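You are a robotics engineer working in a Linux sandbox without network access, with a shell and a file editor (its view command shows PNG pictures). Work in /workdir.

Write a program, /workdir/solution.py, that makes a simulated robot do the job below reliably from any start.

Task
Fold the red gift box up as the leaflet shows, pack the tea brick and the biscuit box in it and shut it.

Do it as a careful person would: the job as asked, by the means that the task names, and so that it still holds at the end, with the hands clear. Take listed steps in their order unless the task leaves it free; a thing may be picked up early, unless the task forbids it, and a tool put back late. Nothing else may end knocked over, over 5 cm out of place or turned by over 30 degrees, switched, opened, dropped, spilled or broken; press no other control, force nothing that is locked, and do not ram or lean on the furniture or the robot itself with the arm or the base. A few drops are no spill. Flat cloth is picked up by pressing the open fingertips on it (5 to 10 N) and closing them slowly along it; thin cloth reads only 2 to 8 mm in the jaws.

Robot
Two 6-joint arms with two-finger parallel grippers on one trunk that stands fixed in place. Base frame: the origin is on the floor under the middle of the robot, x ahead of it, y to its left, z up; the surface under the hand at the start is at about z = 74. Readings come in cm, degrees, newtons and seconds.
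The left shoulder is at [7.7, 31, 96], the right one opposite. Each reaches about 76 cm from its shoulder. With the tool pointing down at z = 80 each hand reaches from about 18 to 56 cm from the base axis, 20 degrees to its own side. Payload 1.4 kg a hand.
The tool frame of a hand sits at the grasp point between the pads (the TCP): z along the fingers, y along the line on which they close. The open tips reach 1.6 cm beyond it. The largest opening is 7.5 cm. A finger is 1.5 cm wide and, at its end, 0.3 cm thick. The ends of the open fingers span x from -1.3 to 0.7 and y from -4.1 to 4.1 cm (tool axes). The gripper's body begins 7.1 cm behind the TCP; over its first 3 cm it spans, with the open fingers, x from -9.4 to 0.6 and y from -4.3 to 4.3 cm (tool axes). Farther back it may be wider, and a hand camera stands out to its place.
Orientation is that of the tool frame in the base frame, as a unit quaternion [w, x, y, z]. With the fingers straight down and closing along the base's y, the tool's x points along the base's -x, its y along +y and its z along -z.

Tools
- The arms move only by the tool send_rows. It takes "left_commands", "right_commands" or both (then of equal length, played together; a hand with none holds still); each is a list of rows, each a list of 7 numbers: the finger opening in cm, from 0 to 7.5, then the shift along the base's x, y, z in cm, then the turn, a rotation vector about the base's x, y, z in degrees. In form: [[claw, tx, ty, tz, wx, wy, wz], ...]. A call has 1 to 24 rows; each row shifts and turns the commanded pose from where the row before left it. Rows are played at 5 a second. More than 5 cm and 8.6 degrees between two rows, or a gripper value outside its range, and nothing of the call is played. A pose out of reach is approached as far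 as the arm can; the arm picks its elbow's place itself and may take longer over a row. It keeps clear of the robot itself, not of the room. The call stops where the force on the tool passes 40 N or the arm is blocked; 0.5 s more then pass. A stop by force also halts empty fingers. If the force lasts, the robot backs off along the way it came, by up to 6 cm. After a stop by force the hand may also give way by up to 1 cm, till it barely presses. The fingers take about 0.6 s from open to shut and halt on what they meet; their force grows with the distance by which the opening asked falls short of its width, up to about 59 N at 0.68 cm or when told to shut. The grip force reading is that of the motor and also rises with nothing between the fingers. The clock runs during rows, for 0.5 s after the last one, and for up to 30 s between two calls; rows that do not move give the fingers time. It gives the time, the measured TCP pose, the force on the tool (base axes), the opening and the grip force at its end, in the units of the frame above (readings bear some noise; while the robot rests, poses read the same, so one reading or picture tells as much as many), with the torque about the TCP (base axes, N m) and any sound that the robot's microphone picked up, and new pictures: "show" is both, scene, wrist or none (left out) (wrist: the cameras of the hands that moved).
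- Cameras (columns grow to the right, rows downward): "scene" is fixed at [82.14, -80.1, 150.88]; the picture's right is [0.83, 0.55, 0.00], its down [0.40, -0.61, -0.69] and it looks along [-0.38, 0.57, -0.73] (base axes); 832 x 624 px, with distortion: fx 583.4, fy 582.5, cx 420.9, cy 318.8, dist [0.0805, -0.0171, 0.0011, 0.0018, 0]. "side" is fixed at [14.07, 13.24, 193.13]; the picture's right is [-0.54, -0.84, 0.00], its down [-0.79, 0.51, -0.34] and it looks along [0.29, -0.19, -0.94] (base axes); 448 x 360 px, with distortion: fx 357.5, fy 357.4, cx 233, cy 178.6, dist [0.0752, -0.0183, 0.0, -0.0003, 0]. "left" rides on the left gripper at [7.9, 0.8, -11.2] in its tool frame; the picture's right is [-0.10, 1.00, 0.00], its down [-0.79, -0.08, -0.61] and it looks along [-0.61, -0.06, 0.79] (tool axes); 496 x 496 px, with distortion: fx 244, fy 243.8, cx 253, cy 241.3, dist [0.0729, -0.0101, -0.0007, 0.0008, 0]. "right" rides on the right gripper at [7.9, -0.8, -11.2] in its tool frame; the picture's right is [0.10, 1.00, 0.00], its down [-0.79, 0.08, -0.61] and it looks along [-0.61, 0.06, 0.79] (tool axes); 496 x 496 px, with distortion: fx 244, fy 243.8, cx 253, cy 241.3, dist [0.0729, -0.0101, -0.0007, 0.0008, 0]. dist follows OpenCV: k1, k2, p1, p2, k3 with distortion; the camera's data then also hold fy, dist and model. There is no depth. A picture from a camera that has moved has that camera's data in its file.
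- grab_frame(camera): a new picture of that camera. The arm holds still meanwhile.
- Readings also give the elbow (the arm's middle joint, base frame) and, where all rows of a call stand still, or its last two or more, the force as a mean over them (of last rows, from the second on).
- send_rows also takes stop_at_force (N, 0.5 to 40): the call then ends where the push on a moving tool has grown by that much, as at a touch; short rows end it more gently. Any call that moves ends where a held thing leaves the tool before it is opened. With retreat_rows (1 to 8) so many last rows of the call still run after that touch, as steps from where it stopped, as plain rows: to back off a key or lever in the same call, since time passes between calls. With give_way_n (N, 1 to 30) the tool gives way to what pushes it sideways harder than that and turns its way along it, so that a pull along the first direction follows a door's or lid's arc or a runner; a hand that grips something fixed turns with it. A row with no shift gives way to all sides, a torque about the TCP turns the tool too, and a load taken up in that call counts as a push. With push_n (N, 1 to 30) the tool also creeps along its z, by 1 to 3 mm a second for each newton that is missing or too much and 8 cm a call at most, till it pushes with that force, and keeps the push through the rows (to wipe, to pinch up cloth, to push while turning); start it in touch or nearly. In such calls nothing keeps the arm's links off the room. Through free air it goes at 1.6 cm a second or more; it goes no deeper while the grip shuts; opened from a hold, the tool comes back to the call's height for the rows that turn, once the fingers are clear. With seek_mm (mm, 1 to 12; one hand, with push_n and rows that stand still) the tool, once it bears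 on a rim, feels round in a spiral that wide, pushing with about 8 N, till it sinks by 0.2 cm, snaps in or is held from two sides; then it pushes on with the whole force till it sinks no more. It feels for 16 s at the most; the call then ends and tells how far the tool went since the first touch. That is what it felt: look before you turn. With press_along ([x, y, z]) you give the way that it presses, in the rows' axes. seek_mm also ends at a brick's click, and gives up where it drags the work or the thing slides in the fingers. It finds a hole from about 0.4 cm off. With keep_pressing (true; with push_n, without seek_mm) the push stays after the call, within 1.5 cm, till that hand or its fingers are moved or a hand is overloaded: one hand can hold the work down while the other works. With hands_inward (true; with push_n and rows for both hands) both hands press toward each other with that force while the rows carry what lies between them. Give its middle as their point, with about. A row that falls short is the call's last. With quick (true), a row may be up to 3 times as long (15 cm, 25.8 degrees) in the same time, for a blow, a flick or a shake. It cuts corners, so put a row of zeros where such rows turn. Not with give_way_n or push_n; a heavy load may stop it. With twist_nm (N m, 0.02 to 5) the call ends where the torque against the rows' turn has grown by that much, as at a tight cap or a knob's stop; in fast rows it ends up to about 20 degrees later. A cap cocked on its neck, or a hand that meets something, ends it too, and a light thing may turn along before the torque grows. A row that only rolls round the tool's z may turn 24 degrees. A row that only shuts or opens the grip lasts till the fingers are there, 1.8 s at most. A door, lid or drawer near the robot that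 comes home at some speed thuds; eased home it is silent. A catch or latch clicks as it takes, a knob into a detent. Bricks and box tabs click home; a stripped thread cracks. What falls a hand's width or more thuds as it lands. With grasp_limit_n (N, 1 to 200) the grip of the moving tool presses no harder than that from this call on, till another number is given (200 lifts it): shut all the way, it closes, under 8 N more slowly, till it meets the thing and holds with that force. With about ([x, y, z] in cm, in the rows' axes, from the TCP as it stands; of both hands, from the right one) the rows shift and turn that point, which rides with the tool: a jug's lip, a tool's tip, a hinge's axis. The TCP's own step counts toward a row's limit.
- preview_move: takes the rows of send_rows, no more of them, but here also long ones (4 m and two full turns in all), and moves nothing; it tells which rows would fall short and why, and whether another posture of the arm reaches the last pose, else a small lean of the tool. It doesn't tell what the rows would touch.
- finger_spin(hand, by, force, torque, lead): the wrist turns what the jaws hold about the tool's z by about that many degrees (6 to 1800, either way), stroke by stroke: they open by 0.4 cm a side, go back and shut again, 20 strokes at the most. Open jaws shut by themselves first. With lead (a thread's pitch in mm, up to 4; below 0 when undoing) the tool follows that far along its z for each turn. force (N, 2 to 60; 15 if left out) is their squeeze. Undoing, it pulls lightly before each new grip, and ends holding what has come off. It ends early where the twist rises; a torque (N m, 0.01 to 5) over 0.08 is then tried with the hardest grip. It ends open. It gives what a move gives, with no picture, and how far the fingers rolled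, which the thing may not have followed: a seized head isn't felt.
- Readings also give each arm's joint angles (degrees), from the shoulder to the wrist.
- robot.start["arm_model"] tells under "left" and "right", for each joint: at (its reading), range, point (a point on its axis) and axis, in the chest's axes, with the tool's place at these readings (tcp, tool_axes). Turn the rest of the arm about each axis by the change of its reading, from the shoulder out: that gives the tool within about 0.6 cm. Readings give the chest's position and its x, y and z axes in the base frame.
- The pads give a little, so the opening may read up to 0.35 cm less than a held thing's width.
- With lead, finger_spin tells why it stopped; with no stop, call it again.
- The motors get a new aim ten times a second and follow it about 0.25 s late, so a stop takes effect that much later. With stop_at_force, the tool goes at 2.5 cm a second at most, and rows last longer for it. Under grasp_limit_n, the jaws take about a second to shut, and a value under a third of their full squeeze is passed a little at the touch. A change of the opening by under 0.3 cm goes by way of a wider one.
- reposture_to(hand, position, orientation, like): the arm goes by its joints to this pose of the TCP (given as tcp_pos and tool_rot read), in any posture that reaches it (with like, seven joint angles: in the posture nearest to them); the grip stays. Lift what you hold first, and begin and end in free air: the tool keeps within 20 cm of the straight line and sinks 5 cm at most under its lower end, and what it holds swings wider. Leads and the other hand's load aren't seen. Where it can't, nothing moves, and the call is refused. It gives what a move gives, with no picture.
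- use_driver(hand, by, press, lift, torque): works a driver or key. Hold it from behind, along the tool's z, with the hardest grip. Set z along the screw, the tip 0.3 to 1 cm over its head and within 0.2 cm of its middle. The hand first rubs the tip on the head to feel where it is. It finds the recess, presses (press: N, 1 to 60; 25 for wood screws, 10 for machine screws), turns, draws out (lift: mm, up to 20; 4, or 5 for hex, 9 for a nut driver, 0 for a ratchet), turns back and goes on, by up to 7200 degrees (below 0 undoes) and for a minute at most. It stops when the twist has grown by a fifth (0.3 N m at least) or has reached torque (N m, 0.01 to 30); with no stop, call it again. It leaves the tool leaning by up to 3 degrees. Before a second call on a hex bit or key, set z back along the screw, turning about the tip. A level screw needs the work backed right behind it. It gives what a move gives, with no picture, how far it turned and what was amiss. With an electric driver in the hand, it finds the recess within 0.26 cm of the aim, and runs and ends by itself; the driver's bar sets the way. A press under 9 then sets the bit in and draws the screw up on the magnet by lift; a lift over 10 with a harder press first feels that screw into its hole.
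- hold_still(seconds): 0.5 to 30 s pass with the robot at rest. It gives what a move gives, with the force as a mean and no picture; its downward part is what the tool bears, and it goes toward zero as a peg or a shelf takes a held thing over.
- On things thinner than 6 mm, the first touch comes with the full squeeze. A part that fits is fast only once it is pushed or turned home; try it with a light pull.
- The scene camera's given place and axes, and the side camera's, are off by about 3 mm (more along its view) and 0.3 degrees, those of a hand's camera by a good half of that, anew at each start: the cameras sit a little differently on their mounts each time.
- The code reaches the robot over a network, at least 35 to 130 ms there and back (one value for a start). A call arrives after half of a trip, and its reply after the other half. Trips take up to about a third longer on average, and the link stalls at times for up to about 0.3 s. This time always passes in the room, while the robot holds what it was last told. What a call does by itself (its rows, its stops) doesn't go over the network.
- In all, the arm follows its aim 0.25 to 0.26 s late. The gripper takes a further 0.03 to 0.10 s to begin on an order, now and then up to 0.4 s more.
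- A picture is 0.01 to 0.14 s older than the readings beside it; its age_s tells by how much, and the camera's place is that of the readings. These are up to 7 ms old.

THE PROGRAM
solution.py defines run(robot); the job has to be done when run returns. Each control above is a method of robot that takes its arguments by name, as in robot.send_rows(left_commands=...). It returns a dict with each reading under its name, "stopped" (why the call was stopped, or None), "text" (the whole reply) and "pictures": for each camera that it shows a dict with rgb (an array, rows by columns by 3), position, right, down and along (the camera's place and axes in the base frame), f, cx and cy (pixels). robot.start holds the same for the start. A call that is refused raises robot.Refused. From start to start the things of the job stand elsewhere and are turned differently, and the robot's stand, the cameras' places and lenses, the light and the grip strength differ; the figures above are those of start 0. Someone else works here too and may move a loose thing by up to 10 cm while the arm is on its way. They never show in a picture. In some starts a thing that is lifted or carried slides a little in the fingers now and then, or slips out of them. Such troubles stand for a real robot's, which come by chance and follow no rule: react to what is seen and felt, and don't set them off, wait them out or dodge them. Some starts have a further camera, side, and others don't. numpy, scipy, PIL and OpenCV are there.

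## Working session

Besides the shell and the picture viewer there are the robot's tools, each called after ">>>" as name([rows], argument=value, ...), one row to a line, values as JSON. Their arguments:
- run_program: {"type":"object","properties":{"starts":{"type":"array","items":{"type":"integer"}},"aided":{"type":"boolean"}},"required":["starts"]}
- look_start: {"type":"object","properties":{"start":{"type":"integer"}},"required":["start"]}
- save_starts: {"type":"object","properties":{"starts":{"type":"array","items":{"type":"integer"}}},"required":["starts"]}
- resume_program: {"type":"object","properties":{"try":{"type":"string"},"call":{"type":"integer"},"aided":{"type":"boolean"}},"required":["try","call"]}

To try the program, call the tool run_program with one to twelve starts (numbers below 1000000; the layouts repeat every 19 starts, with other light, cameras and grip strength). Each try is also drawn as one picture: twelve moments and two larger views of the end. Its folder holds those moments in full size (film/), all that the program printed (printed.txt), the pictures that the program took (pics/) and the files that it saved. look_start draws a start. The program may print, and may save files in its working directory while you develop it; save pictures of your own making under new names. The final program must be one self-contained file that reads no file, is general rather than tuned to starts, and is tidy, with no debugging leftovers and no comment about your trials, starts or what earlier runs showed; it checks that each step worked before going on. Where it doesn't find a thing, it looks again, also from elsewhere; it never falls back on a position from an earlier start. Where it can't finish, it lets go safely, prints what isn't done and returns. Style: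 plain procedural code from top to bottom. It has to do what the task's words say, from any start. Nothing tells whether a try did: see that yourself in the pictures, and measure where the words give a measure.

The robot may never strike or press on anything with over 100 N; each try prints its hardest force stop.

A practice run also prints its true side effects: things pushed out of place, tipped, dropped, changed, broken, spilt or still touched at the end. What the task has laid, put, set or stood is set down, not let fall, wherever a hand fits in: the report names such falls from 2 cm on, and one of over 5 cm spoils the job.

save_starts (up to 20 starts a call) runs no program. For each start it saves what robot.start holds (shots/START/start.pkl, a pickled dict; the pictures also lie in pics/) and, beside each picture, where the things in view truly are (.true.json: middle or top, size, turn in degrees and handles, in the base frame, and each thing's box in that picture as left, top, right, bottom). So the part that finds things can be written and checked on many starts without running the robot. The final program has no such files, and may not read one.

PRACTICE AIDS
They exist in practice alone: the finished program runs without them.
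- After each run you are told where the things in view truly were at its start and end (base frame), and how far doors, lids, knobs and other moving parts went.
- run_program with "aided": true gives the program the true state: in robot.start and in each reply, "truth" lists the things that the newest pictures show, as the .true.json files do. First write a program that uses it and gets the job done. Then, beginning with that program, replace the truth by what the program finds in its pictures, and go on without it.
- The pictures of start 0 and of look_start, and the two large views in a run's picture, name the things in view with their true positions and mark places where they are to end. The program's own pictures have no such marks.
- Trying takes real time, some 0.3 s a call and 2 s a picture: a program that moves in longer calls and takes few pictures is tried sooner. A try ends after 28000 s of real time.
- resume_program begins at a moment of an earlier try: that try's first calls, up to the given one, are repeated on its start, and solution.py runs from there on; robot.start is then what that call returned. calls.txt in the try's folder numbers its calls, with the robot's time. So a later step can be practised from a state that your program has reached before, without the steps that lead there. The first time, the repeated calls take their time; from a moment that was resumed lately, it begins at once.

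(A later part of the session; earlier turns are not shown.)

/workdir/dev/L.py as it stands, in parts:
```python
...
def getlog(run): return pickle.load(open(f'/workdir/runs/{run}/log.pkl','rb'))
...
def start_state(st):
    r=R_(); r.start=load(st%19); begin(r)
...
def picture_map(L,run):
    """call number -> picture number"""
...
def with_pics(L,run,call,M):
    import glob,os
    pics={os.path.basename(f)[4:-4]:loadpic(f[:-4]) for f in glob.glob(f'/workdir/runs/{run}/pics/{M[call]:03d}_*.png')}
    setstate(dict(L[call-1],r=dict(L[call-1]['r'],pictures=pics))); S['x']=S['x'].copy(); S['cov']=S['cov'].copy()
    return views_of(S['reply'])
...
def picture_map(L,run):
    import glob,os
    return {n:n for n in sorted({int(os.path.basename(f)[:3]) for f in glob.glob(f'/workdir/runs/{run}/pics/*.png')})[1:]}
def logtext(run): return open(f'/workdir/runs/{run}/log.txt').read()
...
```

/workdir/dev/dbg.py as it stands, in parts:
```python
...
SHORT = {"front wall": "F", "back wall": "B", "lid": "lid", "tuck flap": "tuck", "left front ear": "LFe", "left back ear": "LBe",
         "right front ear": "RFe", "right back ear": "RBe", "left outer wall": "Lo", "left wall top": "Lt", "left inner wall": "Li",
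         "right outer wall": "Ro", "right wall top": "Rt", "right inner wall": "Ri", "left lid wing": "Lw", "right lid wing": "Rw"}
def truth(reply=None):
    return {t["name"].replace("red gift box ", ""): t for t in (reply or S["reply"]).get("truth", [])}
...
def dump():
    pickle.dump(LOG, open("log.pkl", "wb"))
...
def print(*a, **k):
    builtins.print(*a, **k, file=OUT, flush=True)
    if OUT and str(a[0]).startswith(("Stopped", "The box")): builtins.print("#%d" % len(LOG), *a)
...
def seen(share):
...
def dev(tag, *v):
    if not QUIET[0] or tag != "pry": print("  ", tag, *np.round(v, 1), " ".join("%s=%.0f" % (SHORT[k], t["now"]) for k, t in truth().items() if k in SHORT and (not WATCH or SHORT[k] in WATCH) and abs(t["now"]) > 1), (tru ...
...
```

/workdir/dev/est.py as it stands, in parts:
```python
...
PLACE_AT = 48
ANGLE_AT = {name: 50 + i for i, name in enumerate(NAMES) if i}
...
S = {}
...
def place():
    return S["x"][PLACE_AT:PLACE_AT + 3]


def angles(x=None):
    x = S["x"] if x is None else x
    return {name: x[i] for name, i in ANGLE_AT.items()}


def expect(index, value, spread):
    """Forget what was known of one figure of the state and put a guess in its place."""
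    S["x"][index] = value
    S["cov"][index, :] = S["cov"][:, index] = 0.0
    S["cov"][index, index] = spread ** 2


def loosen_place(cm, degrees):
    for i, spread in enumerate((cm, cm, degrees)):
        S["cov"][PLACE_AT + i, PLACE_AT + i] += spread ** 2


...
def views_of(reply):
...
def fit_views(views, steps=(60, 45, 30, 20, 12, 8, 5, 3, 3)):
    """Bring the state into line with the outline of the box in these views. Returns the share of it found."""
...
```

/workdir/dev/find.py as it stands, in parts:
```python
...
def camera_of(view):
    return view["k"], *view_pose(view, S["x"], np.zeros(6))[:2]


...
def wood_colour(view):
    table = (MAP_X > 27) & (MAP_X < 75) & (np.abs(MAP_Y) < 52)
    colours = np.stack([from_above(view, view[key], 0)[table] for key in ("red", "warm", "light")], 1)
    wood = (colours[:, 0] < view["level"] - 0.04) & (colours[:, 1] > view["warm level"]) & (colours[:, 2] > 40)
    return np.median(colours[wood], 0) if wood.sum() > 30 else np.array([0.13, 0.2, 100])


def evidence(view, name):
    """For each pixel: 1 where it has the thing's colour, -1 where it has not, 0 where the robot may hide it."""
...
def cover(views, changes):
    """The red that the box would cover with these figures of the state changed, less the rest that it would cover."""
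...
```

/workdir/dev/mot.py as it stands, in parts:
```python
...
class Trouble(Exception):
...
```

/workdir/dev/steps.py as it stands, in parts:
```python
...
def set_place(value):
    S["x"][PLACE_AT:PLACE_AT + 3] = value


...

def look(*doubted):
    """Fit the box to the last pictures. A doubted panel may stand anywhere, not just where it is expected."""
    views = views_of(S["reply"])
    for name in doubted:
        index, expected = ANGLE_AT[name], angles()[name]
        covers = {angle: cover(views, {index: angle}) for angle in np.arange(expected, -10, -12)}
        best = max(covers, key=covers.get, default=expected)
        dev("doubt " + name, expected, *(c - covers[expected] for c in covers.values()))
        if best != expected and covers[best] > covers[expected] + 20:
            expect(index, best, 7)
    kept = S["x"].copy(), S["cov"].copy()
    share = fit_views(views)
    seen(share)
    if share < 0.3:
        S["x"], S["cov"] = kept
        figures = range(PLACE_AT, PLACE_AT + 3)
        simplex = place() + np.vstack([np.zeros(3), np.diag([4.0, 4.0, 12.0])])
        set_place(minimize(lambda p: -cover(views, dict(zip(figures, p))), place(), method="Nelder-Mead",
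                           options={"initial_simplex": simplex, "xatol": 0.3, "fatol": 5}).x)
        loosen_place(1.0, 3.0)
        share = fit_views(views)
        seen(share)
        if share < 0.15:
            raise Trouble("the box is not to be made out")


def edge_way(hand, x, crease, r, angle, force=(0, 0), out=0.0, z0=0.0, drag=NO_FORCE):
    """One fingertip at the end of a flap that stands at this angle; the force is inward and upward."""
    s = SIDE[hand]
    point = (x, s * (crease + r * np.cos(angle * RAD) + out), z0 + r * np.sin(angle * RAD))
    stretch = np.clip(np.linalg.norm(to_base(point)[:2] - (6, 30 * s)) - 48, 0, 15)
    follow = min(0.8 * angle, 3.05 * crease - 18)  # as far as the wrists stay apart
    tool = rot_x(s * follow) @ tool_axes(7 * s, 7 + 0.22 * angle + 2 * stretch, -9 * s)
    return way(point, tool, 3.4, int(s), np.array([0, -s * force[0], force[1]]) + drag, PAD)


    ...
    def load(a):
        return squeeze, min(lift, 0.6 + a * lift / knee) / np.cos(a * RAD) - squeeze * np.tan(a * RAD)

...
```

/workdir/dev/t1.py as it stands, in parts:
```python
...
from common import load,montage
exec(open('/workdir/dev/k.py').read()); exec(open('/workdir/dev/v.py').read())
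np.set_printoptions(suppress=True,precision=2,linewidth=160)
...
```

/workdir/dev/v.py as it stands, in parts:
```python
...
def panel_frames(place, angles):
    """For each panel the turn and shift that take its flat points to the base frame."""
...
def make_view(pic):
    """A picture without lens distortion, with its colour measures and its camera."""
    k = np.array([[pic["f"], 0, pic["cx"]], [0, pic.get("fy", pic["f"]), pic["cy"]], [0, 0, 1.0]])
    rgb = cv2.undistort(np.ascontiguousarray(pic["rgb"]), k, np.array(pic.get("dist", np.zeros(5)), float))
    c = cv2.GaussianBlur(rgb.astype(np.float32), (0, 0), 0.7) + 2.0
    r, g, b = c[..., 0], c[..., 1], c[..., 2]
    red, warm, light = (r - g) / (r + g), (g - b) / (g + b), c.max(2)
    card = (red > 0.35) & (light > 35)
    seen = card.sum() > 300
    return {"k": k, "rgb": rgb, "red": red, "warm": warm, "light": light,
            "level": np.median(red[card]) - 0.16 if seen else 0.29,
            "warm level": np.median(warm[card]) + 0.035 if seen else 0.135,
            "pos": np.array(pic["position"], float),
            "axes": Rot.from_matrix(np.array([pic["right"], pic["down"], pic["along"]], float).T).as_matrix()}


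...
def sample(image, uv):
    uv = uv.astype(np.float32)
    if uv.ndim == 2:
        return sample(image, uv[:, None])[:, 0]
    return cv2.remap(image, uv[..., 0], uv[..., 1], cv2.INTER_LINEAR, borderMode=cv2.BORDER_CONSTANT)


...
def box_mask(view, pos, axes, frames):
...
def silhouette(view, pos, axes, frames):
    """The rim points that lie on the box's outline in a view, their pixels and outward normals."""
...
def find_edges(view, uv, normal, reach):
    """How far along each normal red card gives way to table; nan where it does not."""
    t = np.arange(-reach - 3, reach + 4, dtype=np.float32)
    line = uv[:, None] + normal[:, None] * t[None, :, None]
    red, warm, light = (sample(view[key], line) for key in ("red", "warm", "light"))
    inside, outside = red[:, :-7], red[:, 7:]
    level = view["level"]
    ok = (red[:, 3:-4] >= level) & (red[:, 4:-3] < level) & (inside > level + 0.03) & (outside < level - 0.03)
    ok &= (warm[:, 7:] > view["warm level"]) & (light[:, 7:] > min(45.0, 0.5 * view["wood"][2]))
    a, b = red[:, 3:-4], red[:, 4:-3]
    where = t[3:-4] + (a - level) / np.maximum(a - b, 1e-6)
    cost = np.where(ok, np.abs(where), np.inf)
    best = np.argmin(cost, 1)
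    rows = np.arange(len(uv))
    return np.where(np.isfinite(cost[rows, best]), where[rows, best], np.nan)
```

```bash
cd /workdir && for s in 48 49 53 54 50; do echo "--- $s"; awk '/== crease_wing/{p=1} p' runs/063_start$s/log.txt | grep -E "look" | cut -c1-250; done; cat /tmp/v1.py
```

```text
--- 48
#347 look 0.62 [38.4 11.3  1.4] ([38.3, 11.5], 2.0, 0) F 89/? B 84/? LFe 89/90 LBe 93/90 Lo 90/90 Lt 90/81 Li 90/98 Lw 99/98 RFe 89/90 RBe 94/? Ro 90/90 Rt 90/85 Ri 90/94
#364 look 0.38 [38.6 11.3  0.9] ([38.5, 11.6], 1.0, 0) F 89/? B 84/? LFe 89/90 LBe 93/90 Lo 90/90 Lt 90/82 Li 90/97 Lw 99/98 RFe 89/90 RBe 94/90 Ro 90/90 Rt 90/85 Ri 90/94 Rw 99/98
#380 look 0.26 [38.6 11.5  0.6] ([38.4, 11.7], 0.0, 0) F 89/? B 84/? tuck 52/? LFe 89/90 LBe 93/90 Lo 90/90 Lt 90/83 Li 90/96 Lw 99/98 RFe 89/90 RBe 94/90 Ro 90/90 Rt 90/85 Ri 90/94 Rw 99/98
#380 look 0.27 [38.6 11.5  0.6] ([38.4, 11.7], 0.0, 0) F 89/? B 85/? tuck 52/? LFe 89/90 LBe 93/90 Lo 90/90 Lt 90/83 Li 90/96 Lw 99/98 RFe 89/90 RBe 94/90 Ro 90/90 Rt 90/85 Ri 90/94 Rw 99/98
#396 look 0.60 [37.3 11.7 -3.1] ([37.1, 11.9], -3.0, 0) F 89/? B 85/? lid 96/? tuck 90/? LFe 89/90 LBe 93/90 Lo 90/90 Lt 90/83 Li 90/97 Lw 98/98 RFe 89/90 RBe 94/90 Ro 90/90 Rt 90/85 Ri 90/94 Rw 99/97
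--- 49
#359 look 0.88 [38.5 10.4 -1. ] ([38.5, 10.6], -1.0, 0) F 87/? B 85/? LFe 86/90 LBe 93/90 Lo 90/90 Lt 90/90 Li 90/90 Lw 99/98 RFe 87/90 RBe 91/90 Ro 90/90 Rt 90/84 Ri 90/96
#376 look 0.76 [39.  10.6 -1.5] ([39.0, 10.7], -2.0, 0) F 87/? B 86/? LFe 86/90 LBe 93/90 Lo 90/90 Lt 90/90 Li 90/90 Lw 100/98 RFe 87/90 RBe 91/90 Ro 90/90 Rt 90/84 Ri 90/96 Rw 101/99
#393 look 0.35 [38.9 11.2  0.1] ([38.9, 11.4], 0.0, 0) F 87/? B 86/? tuck 52/? LFe 86/90 LBe 93/90 Lo 90/90 Lt 90/90 Li 90/89 Lw 101/97 RFe 87/90 RBe 91/90 Ro 91/90 Rt 90/84 Ri 90/96 Rw 101/98
#409 look 0.87 [38.6 11.5 -2.1] ([38.6, 11.6], -2.0, 0) F 87/? B 86/? lid 94/? tuck 90/? LFe 86/90 LBe 93/90 Lo 90/90 Lt 90/90 Li 90/89 Lw 101/97 RFe 87/90 RBe 91/90 Ro 91/90 Rt 90/84 Ri 90/95 Rw 101/98
--- 53
#293 look 0.84 [38.8 10.9  1.1] ([38.4, 10.7], 1.0, 0) F 89/? B 86/? LFe 88/90 LBe 93/90 Lo 90/90 Lt 90/85 Li 90/95 Lw 100/98 RFe 87/90 RBe 94/90 Ro 90/90 Rt 90/83 Ri 90/97
#310 look 0.48 [39.1 11.  -0.3] ([38.8, 10.8], 0.0, 0) F 89/? B 86/? LFe 88/90 LBe 93/90 Lo 91/90 Lt 90/85 Li 90/94 Lw 100/98 RFe 87/90 RBe 94/90 Ro 90/90 Rt 90/83 Ri 90/97 Rw 99/98
#327 look 0.37 [38.8 11.3  0.2] ([38.4, 11.1], 0.0, 0) F 89/? B 85/? tuck 45/? LFe 88/90 LBe 93/90 Lo 91/90 Lt 90/86 Li 90/94 Lw 101/98 RFe 87/90 RBe 94/90 Ro 90/90 Rt 90/83 Ri 90/97 Rw 99/98
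#344 look 0.72 [37.3 11.6 -4.5] ([36.7, 11.3], -4.0, 0) F 89/? B 86/? lid 95/? tuck 90/? LFe 88/90 LBe 93/90 Lo 91/90 Lt 90/86 Li 90/94 Lw 100/97 RFe 87/90 RBe 94/90 Ro 90/90 Rt 90/83 Ri 90/96 Rw 99/97
--- 54
#320 look 0.79 [38.8 10.8  0.1] ([38.8, 10.9], 0.0, 0) F 88/? B 86/? LFe 88/90 LBe 93/90 Lo 90/90 Lt 90/84 Li 90/95 Lw 100/98 RFe 87/90 RBe 94/90 Ro 90/90 Rt 90/82 Ri 90/97
#337 look 0.39 [39.  10.8 -1.1] ([39.1, 10.9], -1.0, 0) F 88/? B 86/? LFe 88/90 LBe 93/90 Lo 90/90 Lt 90/85 Li 90/94 Lw 100/98 RFe 88/90 RBe 94/90 Ro 90/90 Rt 90/83 Ri 90/97 Rw 99/98
#354 look 0.29 [38.9 11.1 -0.6] ([39.0, 11.2], 0.0, 0) F 88/? B 86/? tuck 45/? LFe 88/90 LBe 93/90 Lo 90/90 Lt 90/86 Li 90/94 Lw 101/98 RFe 87/90 RBe 94/90 Ro 90/90 Rt 90/83 Ri 90/97 Rw 99/98
#354 look 0.30 [38.9 11.1 -0.8] ([39.0, 11.2], 0.0, 0) F 88/? B 86/? tuck 45/? LFe 88/90 LBe 93/90 Lo 90/90 Lt 90/86 Li 90/94 Lw 101/98 RFe 88/90 RBe 94/90 Ro 90/90 Rt 90/83 Ri 90/97 Rw 99/98
#371 look 0.63 [38.2 11.3 -3.2] ([38.2, 11.3], -3.0, 0) F 88/? B 86/? lid 94/? tuck 90/? LFe 88/90 LBe 93/90 Lo 90/90 Lt 90/86 Li 90/94 Lw 100/98 RFe 87/90 RBe 94/90 Ro 90/90 Rt 90/83 Ri 90/97 Rw 99/98
--- 50
#290 look 0.90 [38.2 11.1  1.2] ([37.8, 10.9], 2.0, 0) F 85/? B 84/? LFe 87/90 LBe 93/90 Lo 90/90 Lt 90/91 Li 90/89 Lw 100/98 RFe 88/90 RBe 95/90 Ro 90/90 Rt 90/83 Ri 90/97
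#307 look 0.83 [38.3 11.1  0.6] ([37.9, 11.0], 1.0, 0) F 85/? B 85/? LFe 86/90 LBe 93/90 Lo 90/90 Lt 90/91 Li 90/89 Lw 100/98 RFe 88/90 RBe 95/90 Ro 90/90 Rt 90/83 Ri 90/97 Rw 99/98
#323 look 0.60 [38.4 11.2  0.4] ([38.0, 11.1], 0.0, 0) F 85/? B 85/? tuck 47/? LFe 85/90 LBe 93/90 Lo 90/90 Lt 90/91 Li 90/88 Lw 100/98 RFe 88/90 RBe 95/90 Ro 91/90 Rt 90/83 Ri 90/97 Rw 99/98
#340 look 0.74 [37.7 11.3 -2.5] ([37.3, 11.2], -3.0, 0) F 85/? B 85/? lid 95/? tuck 90/? LFe 85/90 LBe 93/90 Lo 90/90 Lt 90/91 Li 90/88 Lw 100/98 RFe 88/90 RBe 94/90 Ro 91/90 Rt 90/83 Ri 90/97 Rw 99/98
exec(open('/workdir/dev/L.py').read())
run=sys.argv[1]; call=int(sys.argv[2]); name=sys.argv[3]
start_state(int(run.split('start')[1])); L=getlog(run); M=picture_map(L,run)
V=with_pics(L,run,call,M)
if len(sys.argv)>4: S['x']=L[call-2]['x'].copy()
ims=overlay(V,name,crop=(name=='box'))
ims=[cv2.resize(i,(int(i.shape[1]*700/i.shape[0]),700),interpolation=cv2.INTER_AREA) for i in ims]
cv2.imwrite('/tmp/o.png',np.hstack(ims)[...,::-1])
for v in V: print(v['name'],v['level'],v['warm level'],v['wood'])
```

```bash
cd /workdir && python3 /tmp/v1.py 063_start48 380 box && python3 - <<'E'
exec(open('/workdir/dev/L.py').read())
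L=getlog('063_start48')
for i in range(345,397):
    T=truth(L[i-1]['r']); print(i,' '.join('%s=%.0f'%(SHORT[k],t['now']) for k,t in T.items() if k in SHORT and SHORT[k] in('B','lid','tuck','F')),end=' | ')
E
```

```text
scene 0.4238318 0.26646906 [ 0.17  0.28 61.18]
left 0.4005573 0.22367346 [  0.13   0.23 103.69]
right 0.462499 0.26085138 [ 0.16  0.27 61.86]
345 F=89 B=84 | 346 F=89 | 347 tuck=-0 | 348 F=89 lid=-1 B=84 | 349 F=89 B=84 lid=-1 | 350 F=89 B=84 lid=-1 | 351 F=89 B=84 lid=-1 | 352 F=89 B=84 | 353 F=89 lid=-1 | 354 F=89 lid=-1 | 355 F=89 lid=-0 tuck=-0 | 356 F=89 lid=-0 | 357 F=89 B=84 lid=-0 | 358 F=89 lid=-1 tuck=-0 | 359 F=89 lid=1 tuck=-0 B=84 | 360 F=89 lid=1 tuck=-0 B=84 | 361 F=89 B=84 | 362 F=89 B=84 | 363 F=89 | 364  | 365 F=89 lid=-1 B=84 | 366 F=89 B=84 lid=-1 | 367 F=89 B=84 lid=-1 | 368 F=89 B=84 lid=-1 | 369 F=89 tuck=-0 B=84 lid=-1 | 370 tuck=-0 F=89 lid=-1 B=84 | 371 tuck=-0 F=89 lid=-1 B=84 | 372 tuck=23 F=89 lid=3 B=84 | 373 tuck=61 F=89 lid=-3 B=84 | 374 tuck=94 F=89 lid=-5 B=84 | 375 tuck=48 F=89 lid=-2 B=84 | 376 tuck=47 F=89 lid=-1 B=84 | 377 F=89 tuck=47 B=84 lid=-1 | 378 F=89 tuck=47 B=84 lid=-1 | 379 F=89 tuck=47 lid=-1 B=84 | 380  | 381 tuck=47 lid=-1 B=84 F=89 | 382 tuck=47 B=84 lid=-1 F=89 | 383 tuck=90 B=84 lid=13 F=89 | 384 tuck=103 lid=25 B=84 F=89 | 385 tuck=110 lid=35 B=84 F=89 | 386 tuck=115 lid=48 B=84 F=89 | 387 tuck=113 lid=57 B=84 F=89 | 388 tuck=115 lid=72 B=84 F=89 | 389 tuck=114 lid=75 F=89 B=84 | 390 tuck=89 lid=89 F=89 B=84 | 391 lid=92 tuck=86 F=87 B=84 | 392 lid=98 tuck=80 F=87 B=84 | 393 lid=98 tuck=80 F=87 B=84 | 394 lid=98 tuck=80 F=87 B=84 | 395 lid=98 tuck=80 F=87 B=84 | 396  | 
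```

View /tmp/o.png

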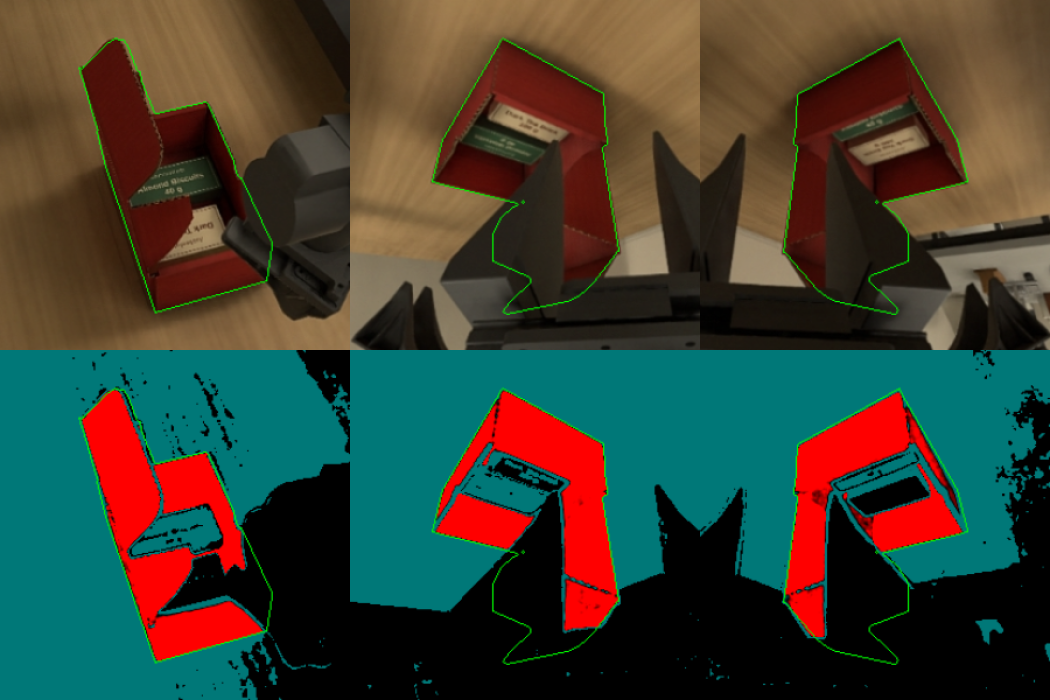

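```bash
cd /workdir && cat > /tmp/u2.py <<'E'
exec(open('/workdir/dev/L.py').read())
for run,call in (('063_start48',380),('063_start54',354),('063_start49',393),('063_start53',327)):
    start_state(int(run.split('start')[1])); L=getlog(run); M=picture_map(L,run)
    V=with_pics(L,run,call,M)
    for v in V:
        k,pos,axes=camera_of(v); idx,uv,nm=silhouette(v,pos,axes,panel_frames(place(),angles()))
        shown=np.all([np.abs(sample(evidence(v,"box"),uv+side*nm))>0.5 for side in (-4,4)],0)
        uv,nm=uv[shown],nm[shown]
        off=find_edges(v,uv,nm,3)
        f=lambda key,d:np.round(np.percentile(sample(v[key],uv+d*nm),[10,50,90]),2)
        print(run,v['name'],len(uv),'found %.2f'%np.mean(np.abs(np.nan_to_num(off,nan=9))<1.5),'any %.2f'%np.mean(np.isfinite(off)),'lev %.2f wl %.2f'%(v['level'],v['warm level']),np.round(v['wood'],2),'in',f('red',-3),f('warm',-3),'out',f('red',4),f('warm',4),f('light',4), np.round(np.nanpercentile(off,[10,50,90]),1))
E
python3 /tmp/u2.py
```

```text
063_start48 scene 267 found 0.37 any 0.37 lev 0.42 wl 0.27 [ 0.17  0.28 61.18] in [0.45 0.53 0.6 ] [0.18 0.24 0.29] out [0.13 0.15 0.26] [0.22 0.24 0.38] [ 37.11  79.89 104.16] [-1.2 -0.3  0.3]
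063_start48 left 265 found 0.59 any 0.59 lev 0.40 wl 0.22 [  0.13   0.23 103.69] in [0.47 0.55 0.63] [0.14 0.19 0.24] out [0.12 0.14 0.15] [0.21 0.23 0.26] [ 60.81  77.55 115.89] [-0.9 -0.1  0.2]
063_start48 right 241 found 0.12 any 0.13 lev 0.46 wl 0.26 [ 0.16  0.27 61.86] in [0.47 0.61 0.66] [0.16 0.23 0.28] out [0.12 0.14 0.17] [0.21 0.22 0.28] [ 55.26  69.7  106.51] [-0.7 -0.5  0.6]
063_start54 left 264 found 0.24 any 0.24 lev 0.45 wl 0.26 [ 0.18  0.26 71.4 ] in [0.5  0.61 0.71] [0.14 0.22 0.28] out [0.15 0.17 0.18] [0.21 0.23 0.27] [ 56.4   89.15 130.27] [-0.4 -0.1  0.4]
063_start54 scene 124 found 0.90 any 0.92 lev 0.33 wl 0.17 [  0.15   0.23 102.27] in [0.45 0.54 0.64] [0.16 0.22 0.29] out [0.14 0.16 0.17] [0.22 0.23 0.25] [69.76 79.73 93.66] [-0.8 -0.2  0.4]
063_start54 right 248 found 0.10 any 0.10 lev 0.47 wl 0.26 [ 0.17  0.27 57.62] in [0.49 0.61 0.67] [0.13 0.21 0.27] out [0.13 0.14 0.17] [0.21 0.22 0.26] [54.12 70.38 98.08] [-0.4  0.2  0.6]
063_start49 scene 232 found 0.46 any 0.47 lev 0.46 wl 0.28 [ 0.24  0.29 91.11] in [0.5  0.62 0.65] [0.22 0.26 0.31] out [0.21 0.24 0.31] [0.25 0.28 0.34] [ 60.23  77.18 129.17] [-0.4  0.2  0.8]
063_start49 right 266 found 0.11 any 0.11 lev 0.39 wl 0.21 [  0.12   0.21 116.63] in [0.45 0.54 0.59] [0.1  0.17 0.25] out [0.11 0.12 0.14] [0.17 0.19 0.21] [ 91.07 120.41 161.61] [-0.9 -0.6  0. ]
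063_start49 left 265 found 0.53 any 0.53 lev 0.41 wl 0.20 [  0.14   0.21 129.49] in [0.48 0.55 0.61] [0.11 0.16 0.21] out [0.14 0.15 0.16] [0.2  0.2  0.23] [ 72.69  98.78 136.32] [-0.8 -0.4  0.1]
063_start53 right 271 found 0.13 any 0.13 lev 0.44 wl 0.22 [ 0.16  0.23 81.31] in [0.48 0.59 0.63] [0.11 0.19 0.26] out [0.14 0.15 0.17] [0.18 0.2  0.23] [ 70.81  92.8  131.36] [-1.1 -0.5  0.3]
063_start53 scene 141 found 0.94 any 0.94 lev 0.33 wl 0.14 [  0.15   0.21 108.35] in [0.39 0.57 0.64] [0.14 0.2  0.25] out [0.15 0.17 0.21] [0.19 0.21 0.26] [ 57.45  81.5  104.81] [-0.8 -0.2  0.8]
063_start53 left 271 found 0.36 any 0.36 lev 0.42 wl 0.19 [  0.14   0.2  107.79] in [0.48 0.58 0.67] [0.1  0.16 0.22] out [0.13 0.15 0.17] [0.18 0.19 0.23] [ 58.29  84.93 130.27] [-0.3  0.   0.6]
```

```bash
cd /workdir && cp dev/v.py /tmp/v_old.py && cp dev/find.py /tmp/find_old.py && cat > /tmp/u3.py <<'E'
exec(open('/workdir/dev/L.py').read())
out={}
for st in map(int,sys.argv[2:]):
    run='063_start%d'%st; start_state(st); L=getlog(run); M=picture_map(L,run)
    calls=[int(c) for c in re.findall(r'#(\d+) look',logtext(run))]
    for call in sorted(set(calls)):
        if call not in M or (call>25 and call<150 and call%2): continue
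        V=with_pics(L,run,call,M); loosen_place(.3,1)
        sh=fit_views(V,(8,5,3))
        fr=panel_frames(place(),angles()); a=b=0
        for v in V:
            k,pos,axes=camera_of(v); m=box_mask(v,pos,axes,fr)>0; e=evidence(v,'box')[m]; a+=e.sum(); b+=np.abs(e).sum()
        out[st,call]=(sh,a/max(b,1),cover(V,{}),[(v['name'],v['found'],v['shown'],v['wood']) for v in V],place().copy())
pickle.dump(out,open(sys.argv[1],'wb'))
E
(python3 /tmp/u3.py /tmp/a1.pkl 48 49 50 51 52 53 & python3 /tmp/u3.py /tmp/a2.pkl 54 55 56 57 59; wait)
python3 - <<'E'
p='/workdir/dev/v.py'; s=open(p).read()
s=s.replace('''    seen = card.sum() > 300
''','').replace('''            "level": np.median(red[card]) - 0.16 if seen else 0.29,
            "warm level": np.median(warm[card]) + 0.035 if seen else 0.135,
''','''            "level": np.median(red[card]) - 0.16 if card.sum() > 300 else 0.29,
''').replace('(warm[:, 7:] > view["warm level"])','(warm[:, 7:] > view["wood"][1] - 0.065)')
open(p,'w').write(s)
p='/workdir/dev/find.py'; s=open(p).read()
s=s.replace('''    wood = (colours[:, 0] < view["level"] - 0.04) & (colours[:, 1] > view["warm level"]) & (colours[:, 2] > 40)
    return np.median(colours[wood], 0) if wood.sum() > 30 else np.array([0.13, 0.2, 100])
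''','''    colours = colours[(colours[:, 0] < min(view["level"] - 0.04, 0.33)) & (colours[:, 2] > 40)]
    if len(colours) < 60:
        return np.array([0.13, 0.2, 100])
    return np.median(colours[colours[:, 1] > np.percentile(colours[:, 1], 80) - 0.07], 0)
''')
open(p,'w').write(s)
E
(python3 /tmp/u3.py /tmp/b1.pkl 48 49 50 51 52 53 & python3 /tmp/u3.py /tmp/b2.pkl 54 55 56 57 59; wait)
python3 - <<'E'
import pickle,numpy as np
np.set_printoptions(suppress=True,precision=2,linewidth=200)
A={**pickle.load(open('/tmp/a1.pkl','rb')),**pickle.load(open('/tmp/a2.pkl','rb'))}; B={**pickle.load(open('/tmp/b1.pkl','rb')),**pickle.load(open('/tmp/b2.pkl','rb'))}
a=np.array([A[k][:3] for k in A]); b=np.array([B[k][:3] for k in A])
print(len(a)); print(np.percentile(a,[0,2,10,50,90],axis=0).T); print(np.percentile(b,[0,2,10,50,90],axis=0).T)
for k in A:
    if B[k][0]<0.6 or B[k][0]<A[k][0]-.05 or B[k][1]<.4: print(k,np.round(A[k][:3],2),np.round(B[k][:3],2),[(n,f,s,w) for n,f,s,w in B[k][3]])
dw=np.array([x[3]-y[3] for k in A for x,y in zip(A[k][3],B[k][3]) if x[0]==y[0]]); print(np.percentile(dw,[0,1,10,50,90,99,100],axis=0).T)
print(np.percentile(np.abs([A[k][4]-B[k][4] for k in A]),[50,90,100],axis=0))
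E
```

```text
315
[[   0.03    0.37    0.72    0.93    0.99]
 [   0.38    0.48    0.61    0.95    0.98]
 [ 264.25  300.78  458.98 1790.03 2429.07]]
[[   0.06    0.66    0.8     0.94    0.99]
 [   0.37    0.46    0.59    0.95    0.98]
 [ 256.61  298.11  455.27 1790.1  2429.15]]
(48, 321) [  0.86   0.38 298.51] [  0.88   0.37 294.87] [('right', np.int64(115), np.int64(131), array([ 0.13,  0.22, 93.23], dtype=float32))]
(49, 78) [   0.49    0.96 2228.84] [   0.49    0.96 2228.92] [('left', np.int64(70), np.int64(131), array([  0.14,   0.21, 110.79], dtype=float32)), ('scene', np.int64(95), np.int64(212), array([  0.22,   0.26, 117.89], dtype=float32)), ('right', np.int64(60), np.int64(113), array([  0.12,   0.2 , 122.73], dtype=float32))]
(51, 271) [  0.9    0.39 319.88] [  0.9    0.39 318.49] [('right', np.int64(121), np.int64(135), array([ 0.14,  0.19, 96.62], dtype=float32))]
(54, 294) [  0.85   0.39 311.42] [  0.87   0.38 308.31] [('right', np.int64(141), np.int64(163), array([ 0.13,  0.21, 98.25], dtype=float32))]
(56, 216) [   0.03    0.87 1075.18] [   0.06    0.85 1049.51] [('left', np.int64(9), np.int64(105), array([  0.12,   0.2 , 149.23], dtype=float32)), ('scene', np.int64(14), np.int64(291), array([  0.09,   0.18, 118.33], dtype=float32))]
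(56, 222) [  0.12   0.63 836.5 ] [  0.1    0.49 700.56] [('scene', np.int64(41), np.int64(270), array([  0.09,   0.18, 120.74], dtype=float32)), ('left', np.int64(22), np.int64(186), array([  0.14,   0.23, 123.53], dtype=float32)), ('right', np.int64(7), np.int64(227), array([  0.13,   0.22, 127.36], dtype=float32))]
[[ -0.    -0.    -0.    -0.     0.     0.02   0.08]
 [ -0.    -0.    -0.    -0.     0.     0.03   0.09]
 [-61.67 -29.86  -0.21  -0.     0.12   0.55   2.23]]
[[0.   0.   0.  ]
 [0.   0.   0.02]
 [0.3  0.07 1.03]]
```

```bash
cd /workdir && python3 - <<'E'
p='/workdir/dev/steps.py'; s=open(p).read()
a=s.index('def look(*doubted):'); b=s.index('def edge_way')
new='''def search_place(views):
    """Shift and turn the box till it covers the most red."""
    figures = range(PLACE_AT, PLACE_AT + 3)
    simplex = place() + np.vstack([np.zeros(3), np.diag([4.0, 4.0, 12.0])])
    set_place(minimize(lambda p: -cover(views, dict(zip(figures, p))), place(), method="Nelder-Mead",
                       options={"initial_simplex": simplex, "xatol": 0.3, "fatol": 5}).x)
    loosen_place(1.0, 3.0)


def look(*doubted):
    """Fit the box to the last pictures. A doubted panel may stand anywhere, not just where it is expected."""
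    views = views_of(S["reply"])
    for name in doubted:
        index, expected = ANGLE_AT[name], angles()[name]
        covers = {angle: cover(views, {index: angle}) for angle in np.arange(expected, -10, -12)}
        best = max(covers, key=covers.get, default=expected)
        dev("doubt " + name, expected, *(c - covers[expected] for c in covers.values()))
        if best != expected and covers[best] > covers[expected] + 20:
            expect(index, best, 7)
    before = S["x"].copy(), S["cov"].copy()
    share = fit_views(views)
    seen(share)
    if share < 0.4:
        nearby = S["x"], S["cov"]
        S["x"], S["cov"] = before
        search_place(views)
        farther = fit_views(views)
        seen(farther)
        if farther < share + 0.15:
            S["x"], S["cov"] = nearby
        if max(share, farther) < 0.15:
            raise Trouble("the box is not to be made out")


'''
s=s[:a]+new+s[b:]
open(p,'w').write(s)
E
for s in 48 49 54; do echo "--- $s"; awk '/== pry inner/{p=1} /== pry back/{p=0} p' runs/063_start$s/log.txt | cut -c1-200 | grep -vE "shares|span|ends" | head -50; done; cat /tmp/s1.py
```

```text
--- 48
== pry inner #33 t=75
#34 look 0.82 [30.7 -0.3 25.6] ([30.7, 0.0], 26.0, 0) 
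#43 look 0.97 [36.4 10.2  1.2] ([36.5, 10.4], 1.0, 0) 
#44 look 0.93 [36.4 10.2  1.2] ([36.5, 10.4], 1.0, 0) 
#50 look 0.98 [37.2 11.2  1.9] ([37.2, 11.4], 2.0, 0) 
#51 look 0.94 [37.2 11.2  1.9] ([37.2, 11.4], 2.0, 0) 
#57 look 0.95 [37.9 10.3 -1.7] ([37.9, 10.5], -2.0, 0) 
   pry 7.0 19.3  
#65 look 0.98 [38.6  7.8  0.6] ([38.6, 8.1], 1.0, 0) Lt 3/-0 Rt 3/-0
== pry inner #65 t=127
#66 look 0.95 [38.6  7.8  0.7] ([38.6, 8.1], 1.0, 0) Lt 3/-0 Rt 3/-0
#72 look 0.96 [38.3 10.2  0.1] ([38.4, 10.5], 0.0, 0) Lt 3/-0 Rt 3/-0
#73 look 0.96 [38.3 10.2  0.2] ([38.4, 10.5], 0.0, 0) Lt 3/-0 Rt 3/-0
#79 look 0.98 [38.1 11.6  0.2] ([38.2, 11.8], 0.0, 0) Lt 3/0 Rt 3/-0
   pry 9.5 7.2 Ri=1 Li=2 Rt=1 Lt=2 Ro=2 Lo=3 
   pry 16.8 17.9 Li=6 Ri=6 Lt=6 Rt=6 Lo=2 Ro=2 
   pry 24.7 28.5 Li=10 Ri=12 Lt=10 Rt=12 Lo=2 Ro=2 
   pry 33.3 36.7 Li=15 Ri=19 Lt=17 Rt=18 
   pry 41.8 44.8 Li=24 Ri=28 Lt=18 Rt=18 
   pry 47.7 45.4 Li=31 Ri=29 Rt=18 Lt=18 
#92 look 0.97 [38.7 11.7  0.3] ([38.7, 11.9], 0.0, 0) Lt 3/5 Li 14/11 Rt 3/5 Ri 14/11
--- 49
== pry inner #33 t=74
#34 look 0.91 [36.9  5.3 13.4] ([37.1, 5.5], 13.0, 0) 
#42 look 0.96 [37.2  9.5  5.7] ([37.4, 9.6], 6.0, 0) 
#43 look 0.93 [37.2  9.5  5.7] ([37.4, 9.6], 6.0, 0) 
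#49 look 0.98 [37.4 11.1  2.9] ([37.7, 11.3], 3.0, 0) 
#50 look 0.92 [37.4 11.1  2.9] ([37.7, 11.3], 3.0, 0) 
#56 look 0.97 [37.9 11.5  1.3] ([38.1, 11.7], 1.0, 0) 
   pry 6.8 19.9  
#64 look 0.96 [38.6  9.   3.4] ([38.8, 9.1], 3.0, 0) Lt 3/-0 Rt 3/0
== pry inner #64 t=123
#65 look 0.94 [38.6  8.9  3.4] ([38.8, 9.1], 3.0, 0) Lt 3/-0 Rt 3/0
#71 look 0.98 [38.2 10.5  2.7] ([38.4, 10.7], 3.0, 0) Lt 3/-0 Rt 3/0 Ri -3/0
#72 look 0.94 [38.2 10.5  2.7] ([38.4, 10.7], 3.0, 0) Lt 3/-0 Rt 3/0 Ri -3/0
#78 look 0.97 [38.  11.5  0.9] ([38.2, 11.7], 1.0, 0) Lt 3/0 Rt 3/0 Ri -3/0
   pry 5.8 12.2  
#86 look 0.96 [38.4 10.   0.8] ([38.6, 10.2], 1.0, 0) Lt 3/-0 Rt 3/-0
== pry inner #86 t=156
#87 look 0.95 [38.4 10.   0.8] ([38.6, 10.2], 1.0, 0) Lt 3/-0 Rt 3/-0 Ri -3/-0
#93 look 0.97 [38.2 11.2  0.8] ([38.4, 11.4], 1.0, 0) Lt 3/-0 Rt 3/-0 Ri -3/-0
   pry 6.3 5.3 Lt=1 Ro=1 Lo=2 
   pry 15.2 17.1 Li=5 Ri=6 Lt=5 Rt=7 Lo=2 Ro=2 
   pry 22.8 28.4 Li=10 Ri=13 Lt=10 Rt=13 Lo=2 
   pry 31.8 35.6 Li=16 Ri=18 Lt=16 Rt=18 
   pry 41.0 45.6 Li=26 Ri=29 Lt=16 Rt=18 
   pry 48.6 45.6 Ri=30 Li=33 Rt=18 Lt=16 
#106 look 0.98 [38.9 10.8  0.2] ([39.1, 11.0], 0.0, 0) Lt 3/3 Li 13/12 Rt 3/4 Ri 13/11
--- 54
== pry inner #41 t=95
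#42 look 0.87 [34.9 -1.1 11.8] ([35.0, -1.1], 12.0, 0) 
#51 look 0.93 [37.9 11.1 -3. ] ([38.0, 11.1], -3.0, 0) 
#52 look 0.90 [37.9 11.1 -3.1] ([38.0, 11.1], -3.0, 0) 
#58 look 0.95 [38.  11.5 -1.1] ([38.1, 11.4], -1.0, 0) 
   pry 8.1 9.6 Ri=2 Li=2 Rt=2 Lt=2 Ro=2 Lo=2 LBe=1 
   pry 16.0 18.7 Li=6 Ri=7 Lt=6 Rt=7 Lo=2 Ro=2 LBe=1 
   pry 25.1 27.2 Li=11 Ri=14 Lt=11 Rt=14 Lo=1 LBe=1 
   pry 33.1 36.1 Li=17 Ri=19 Lt=16 Rt=16 LBe=1 
   pry 29.8 33.3 Li=1 Ri=3 LBe=1 
#70 look 0.93 [38.6 10.6 -1.1] ([38.7, 10.5], -1.0, 0) Lt 3/0 Rt 3/1 Ri 1/3
== pry inner #70 t=143
   pry 7.6 11.7 Li=5 Ri=8 Lt=4 Rt=6 LBe=1 
   pry 15.8 20.5 Li=9 Ri=13 Lt=9 Rt=10 LBe=1 
   pry 24.1 28.5 Li=14 Ri=17 Lt=13 Rt=14 LBe=1 
   pry 33.2 37.1 Li=18 Ri=24 Lt=17 Rt=17 LBe=1 
   pry 40.3 46.3 Li=26 Ri=35 Lt=18 Rt=17 LBe=1 
   pry 49.4 44.8 Ri=35 Li=36 Rt=16 Lt=18 LBe=1 
#83 look 0.93 [39.1 10.6 -1. ] ([39.2, 10.5], -1.0, 0) Lt 3/5 Li 17/14 Rt 3/4 Ri 16/15
exec(open('/workdir/dev/L.py').read())
run,a,b=sys.argv[1],int(sys.argv[2]),int(sys.argv[3])
start_state(int(run.split('start')[1])); L=getlog(run)
for i in range(a,b+1):
    setstate(L[i-1]); T=truth(); bx=T.get('red gift box'); r=S['reply']
    out=[]
    for h in HANDS:
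        s=int(SIDE[h]); now=to_base(tip_now(h,s,PAD)); aim=to_base(tip_aimed(h,s,PAD))
        rel=rot_z(-(bx['yaw']+90))@(now-[*bx['centre'][:2],74]) if bx else None
        out.append('%s %s d%s rel%s F%s'%(h[0],np.round(now-[0,0,74],1),np.round(now-aim,1),np.round(rel,1) if bx else '',np.round(r[h+'_ft_force'])))
    print(i,*out,bx and (*bx['centre'][:2],bx['yaw']+90),r['stopped'])
```

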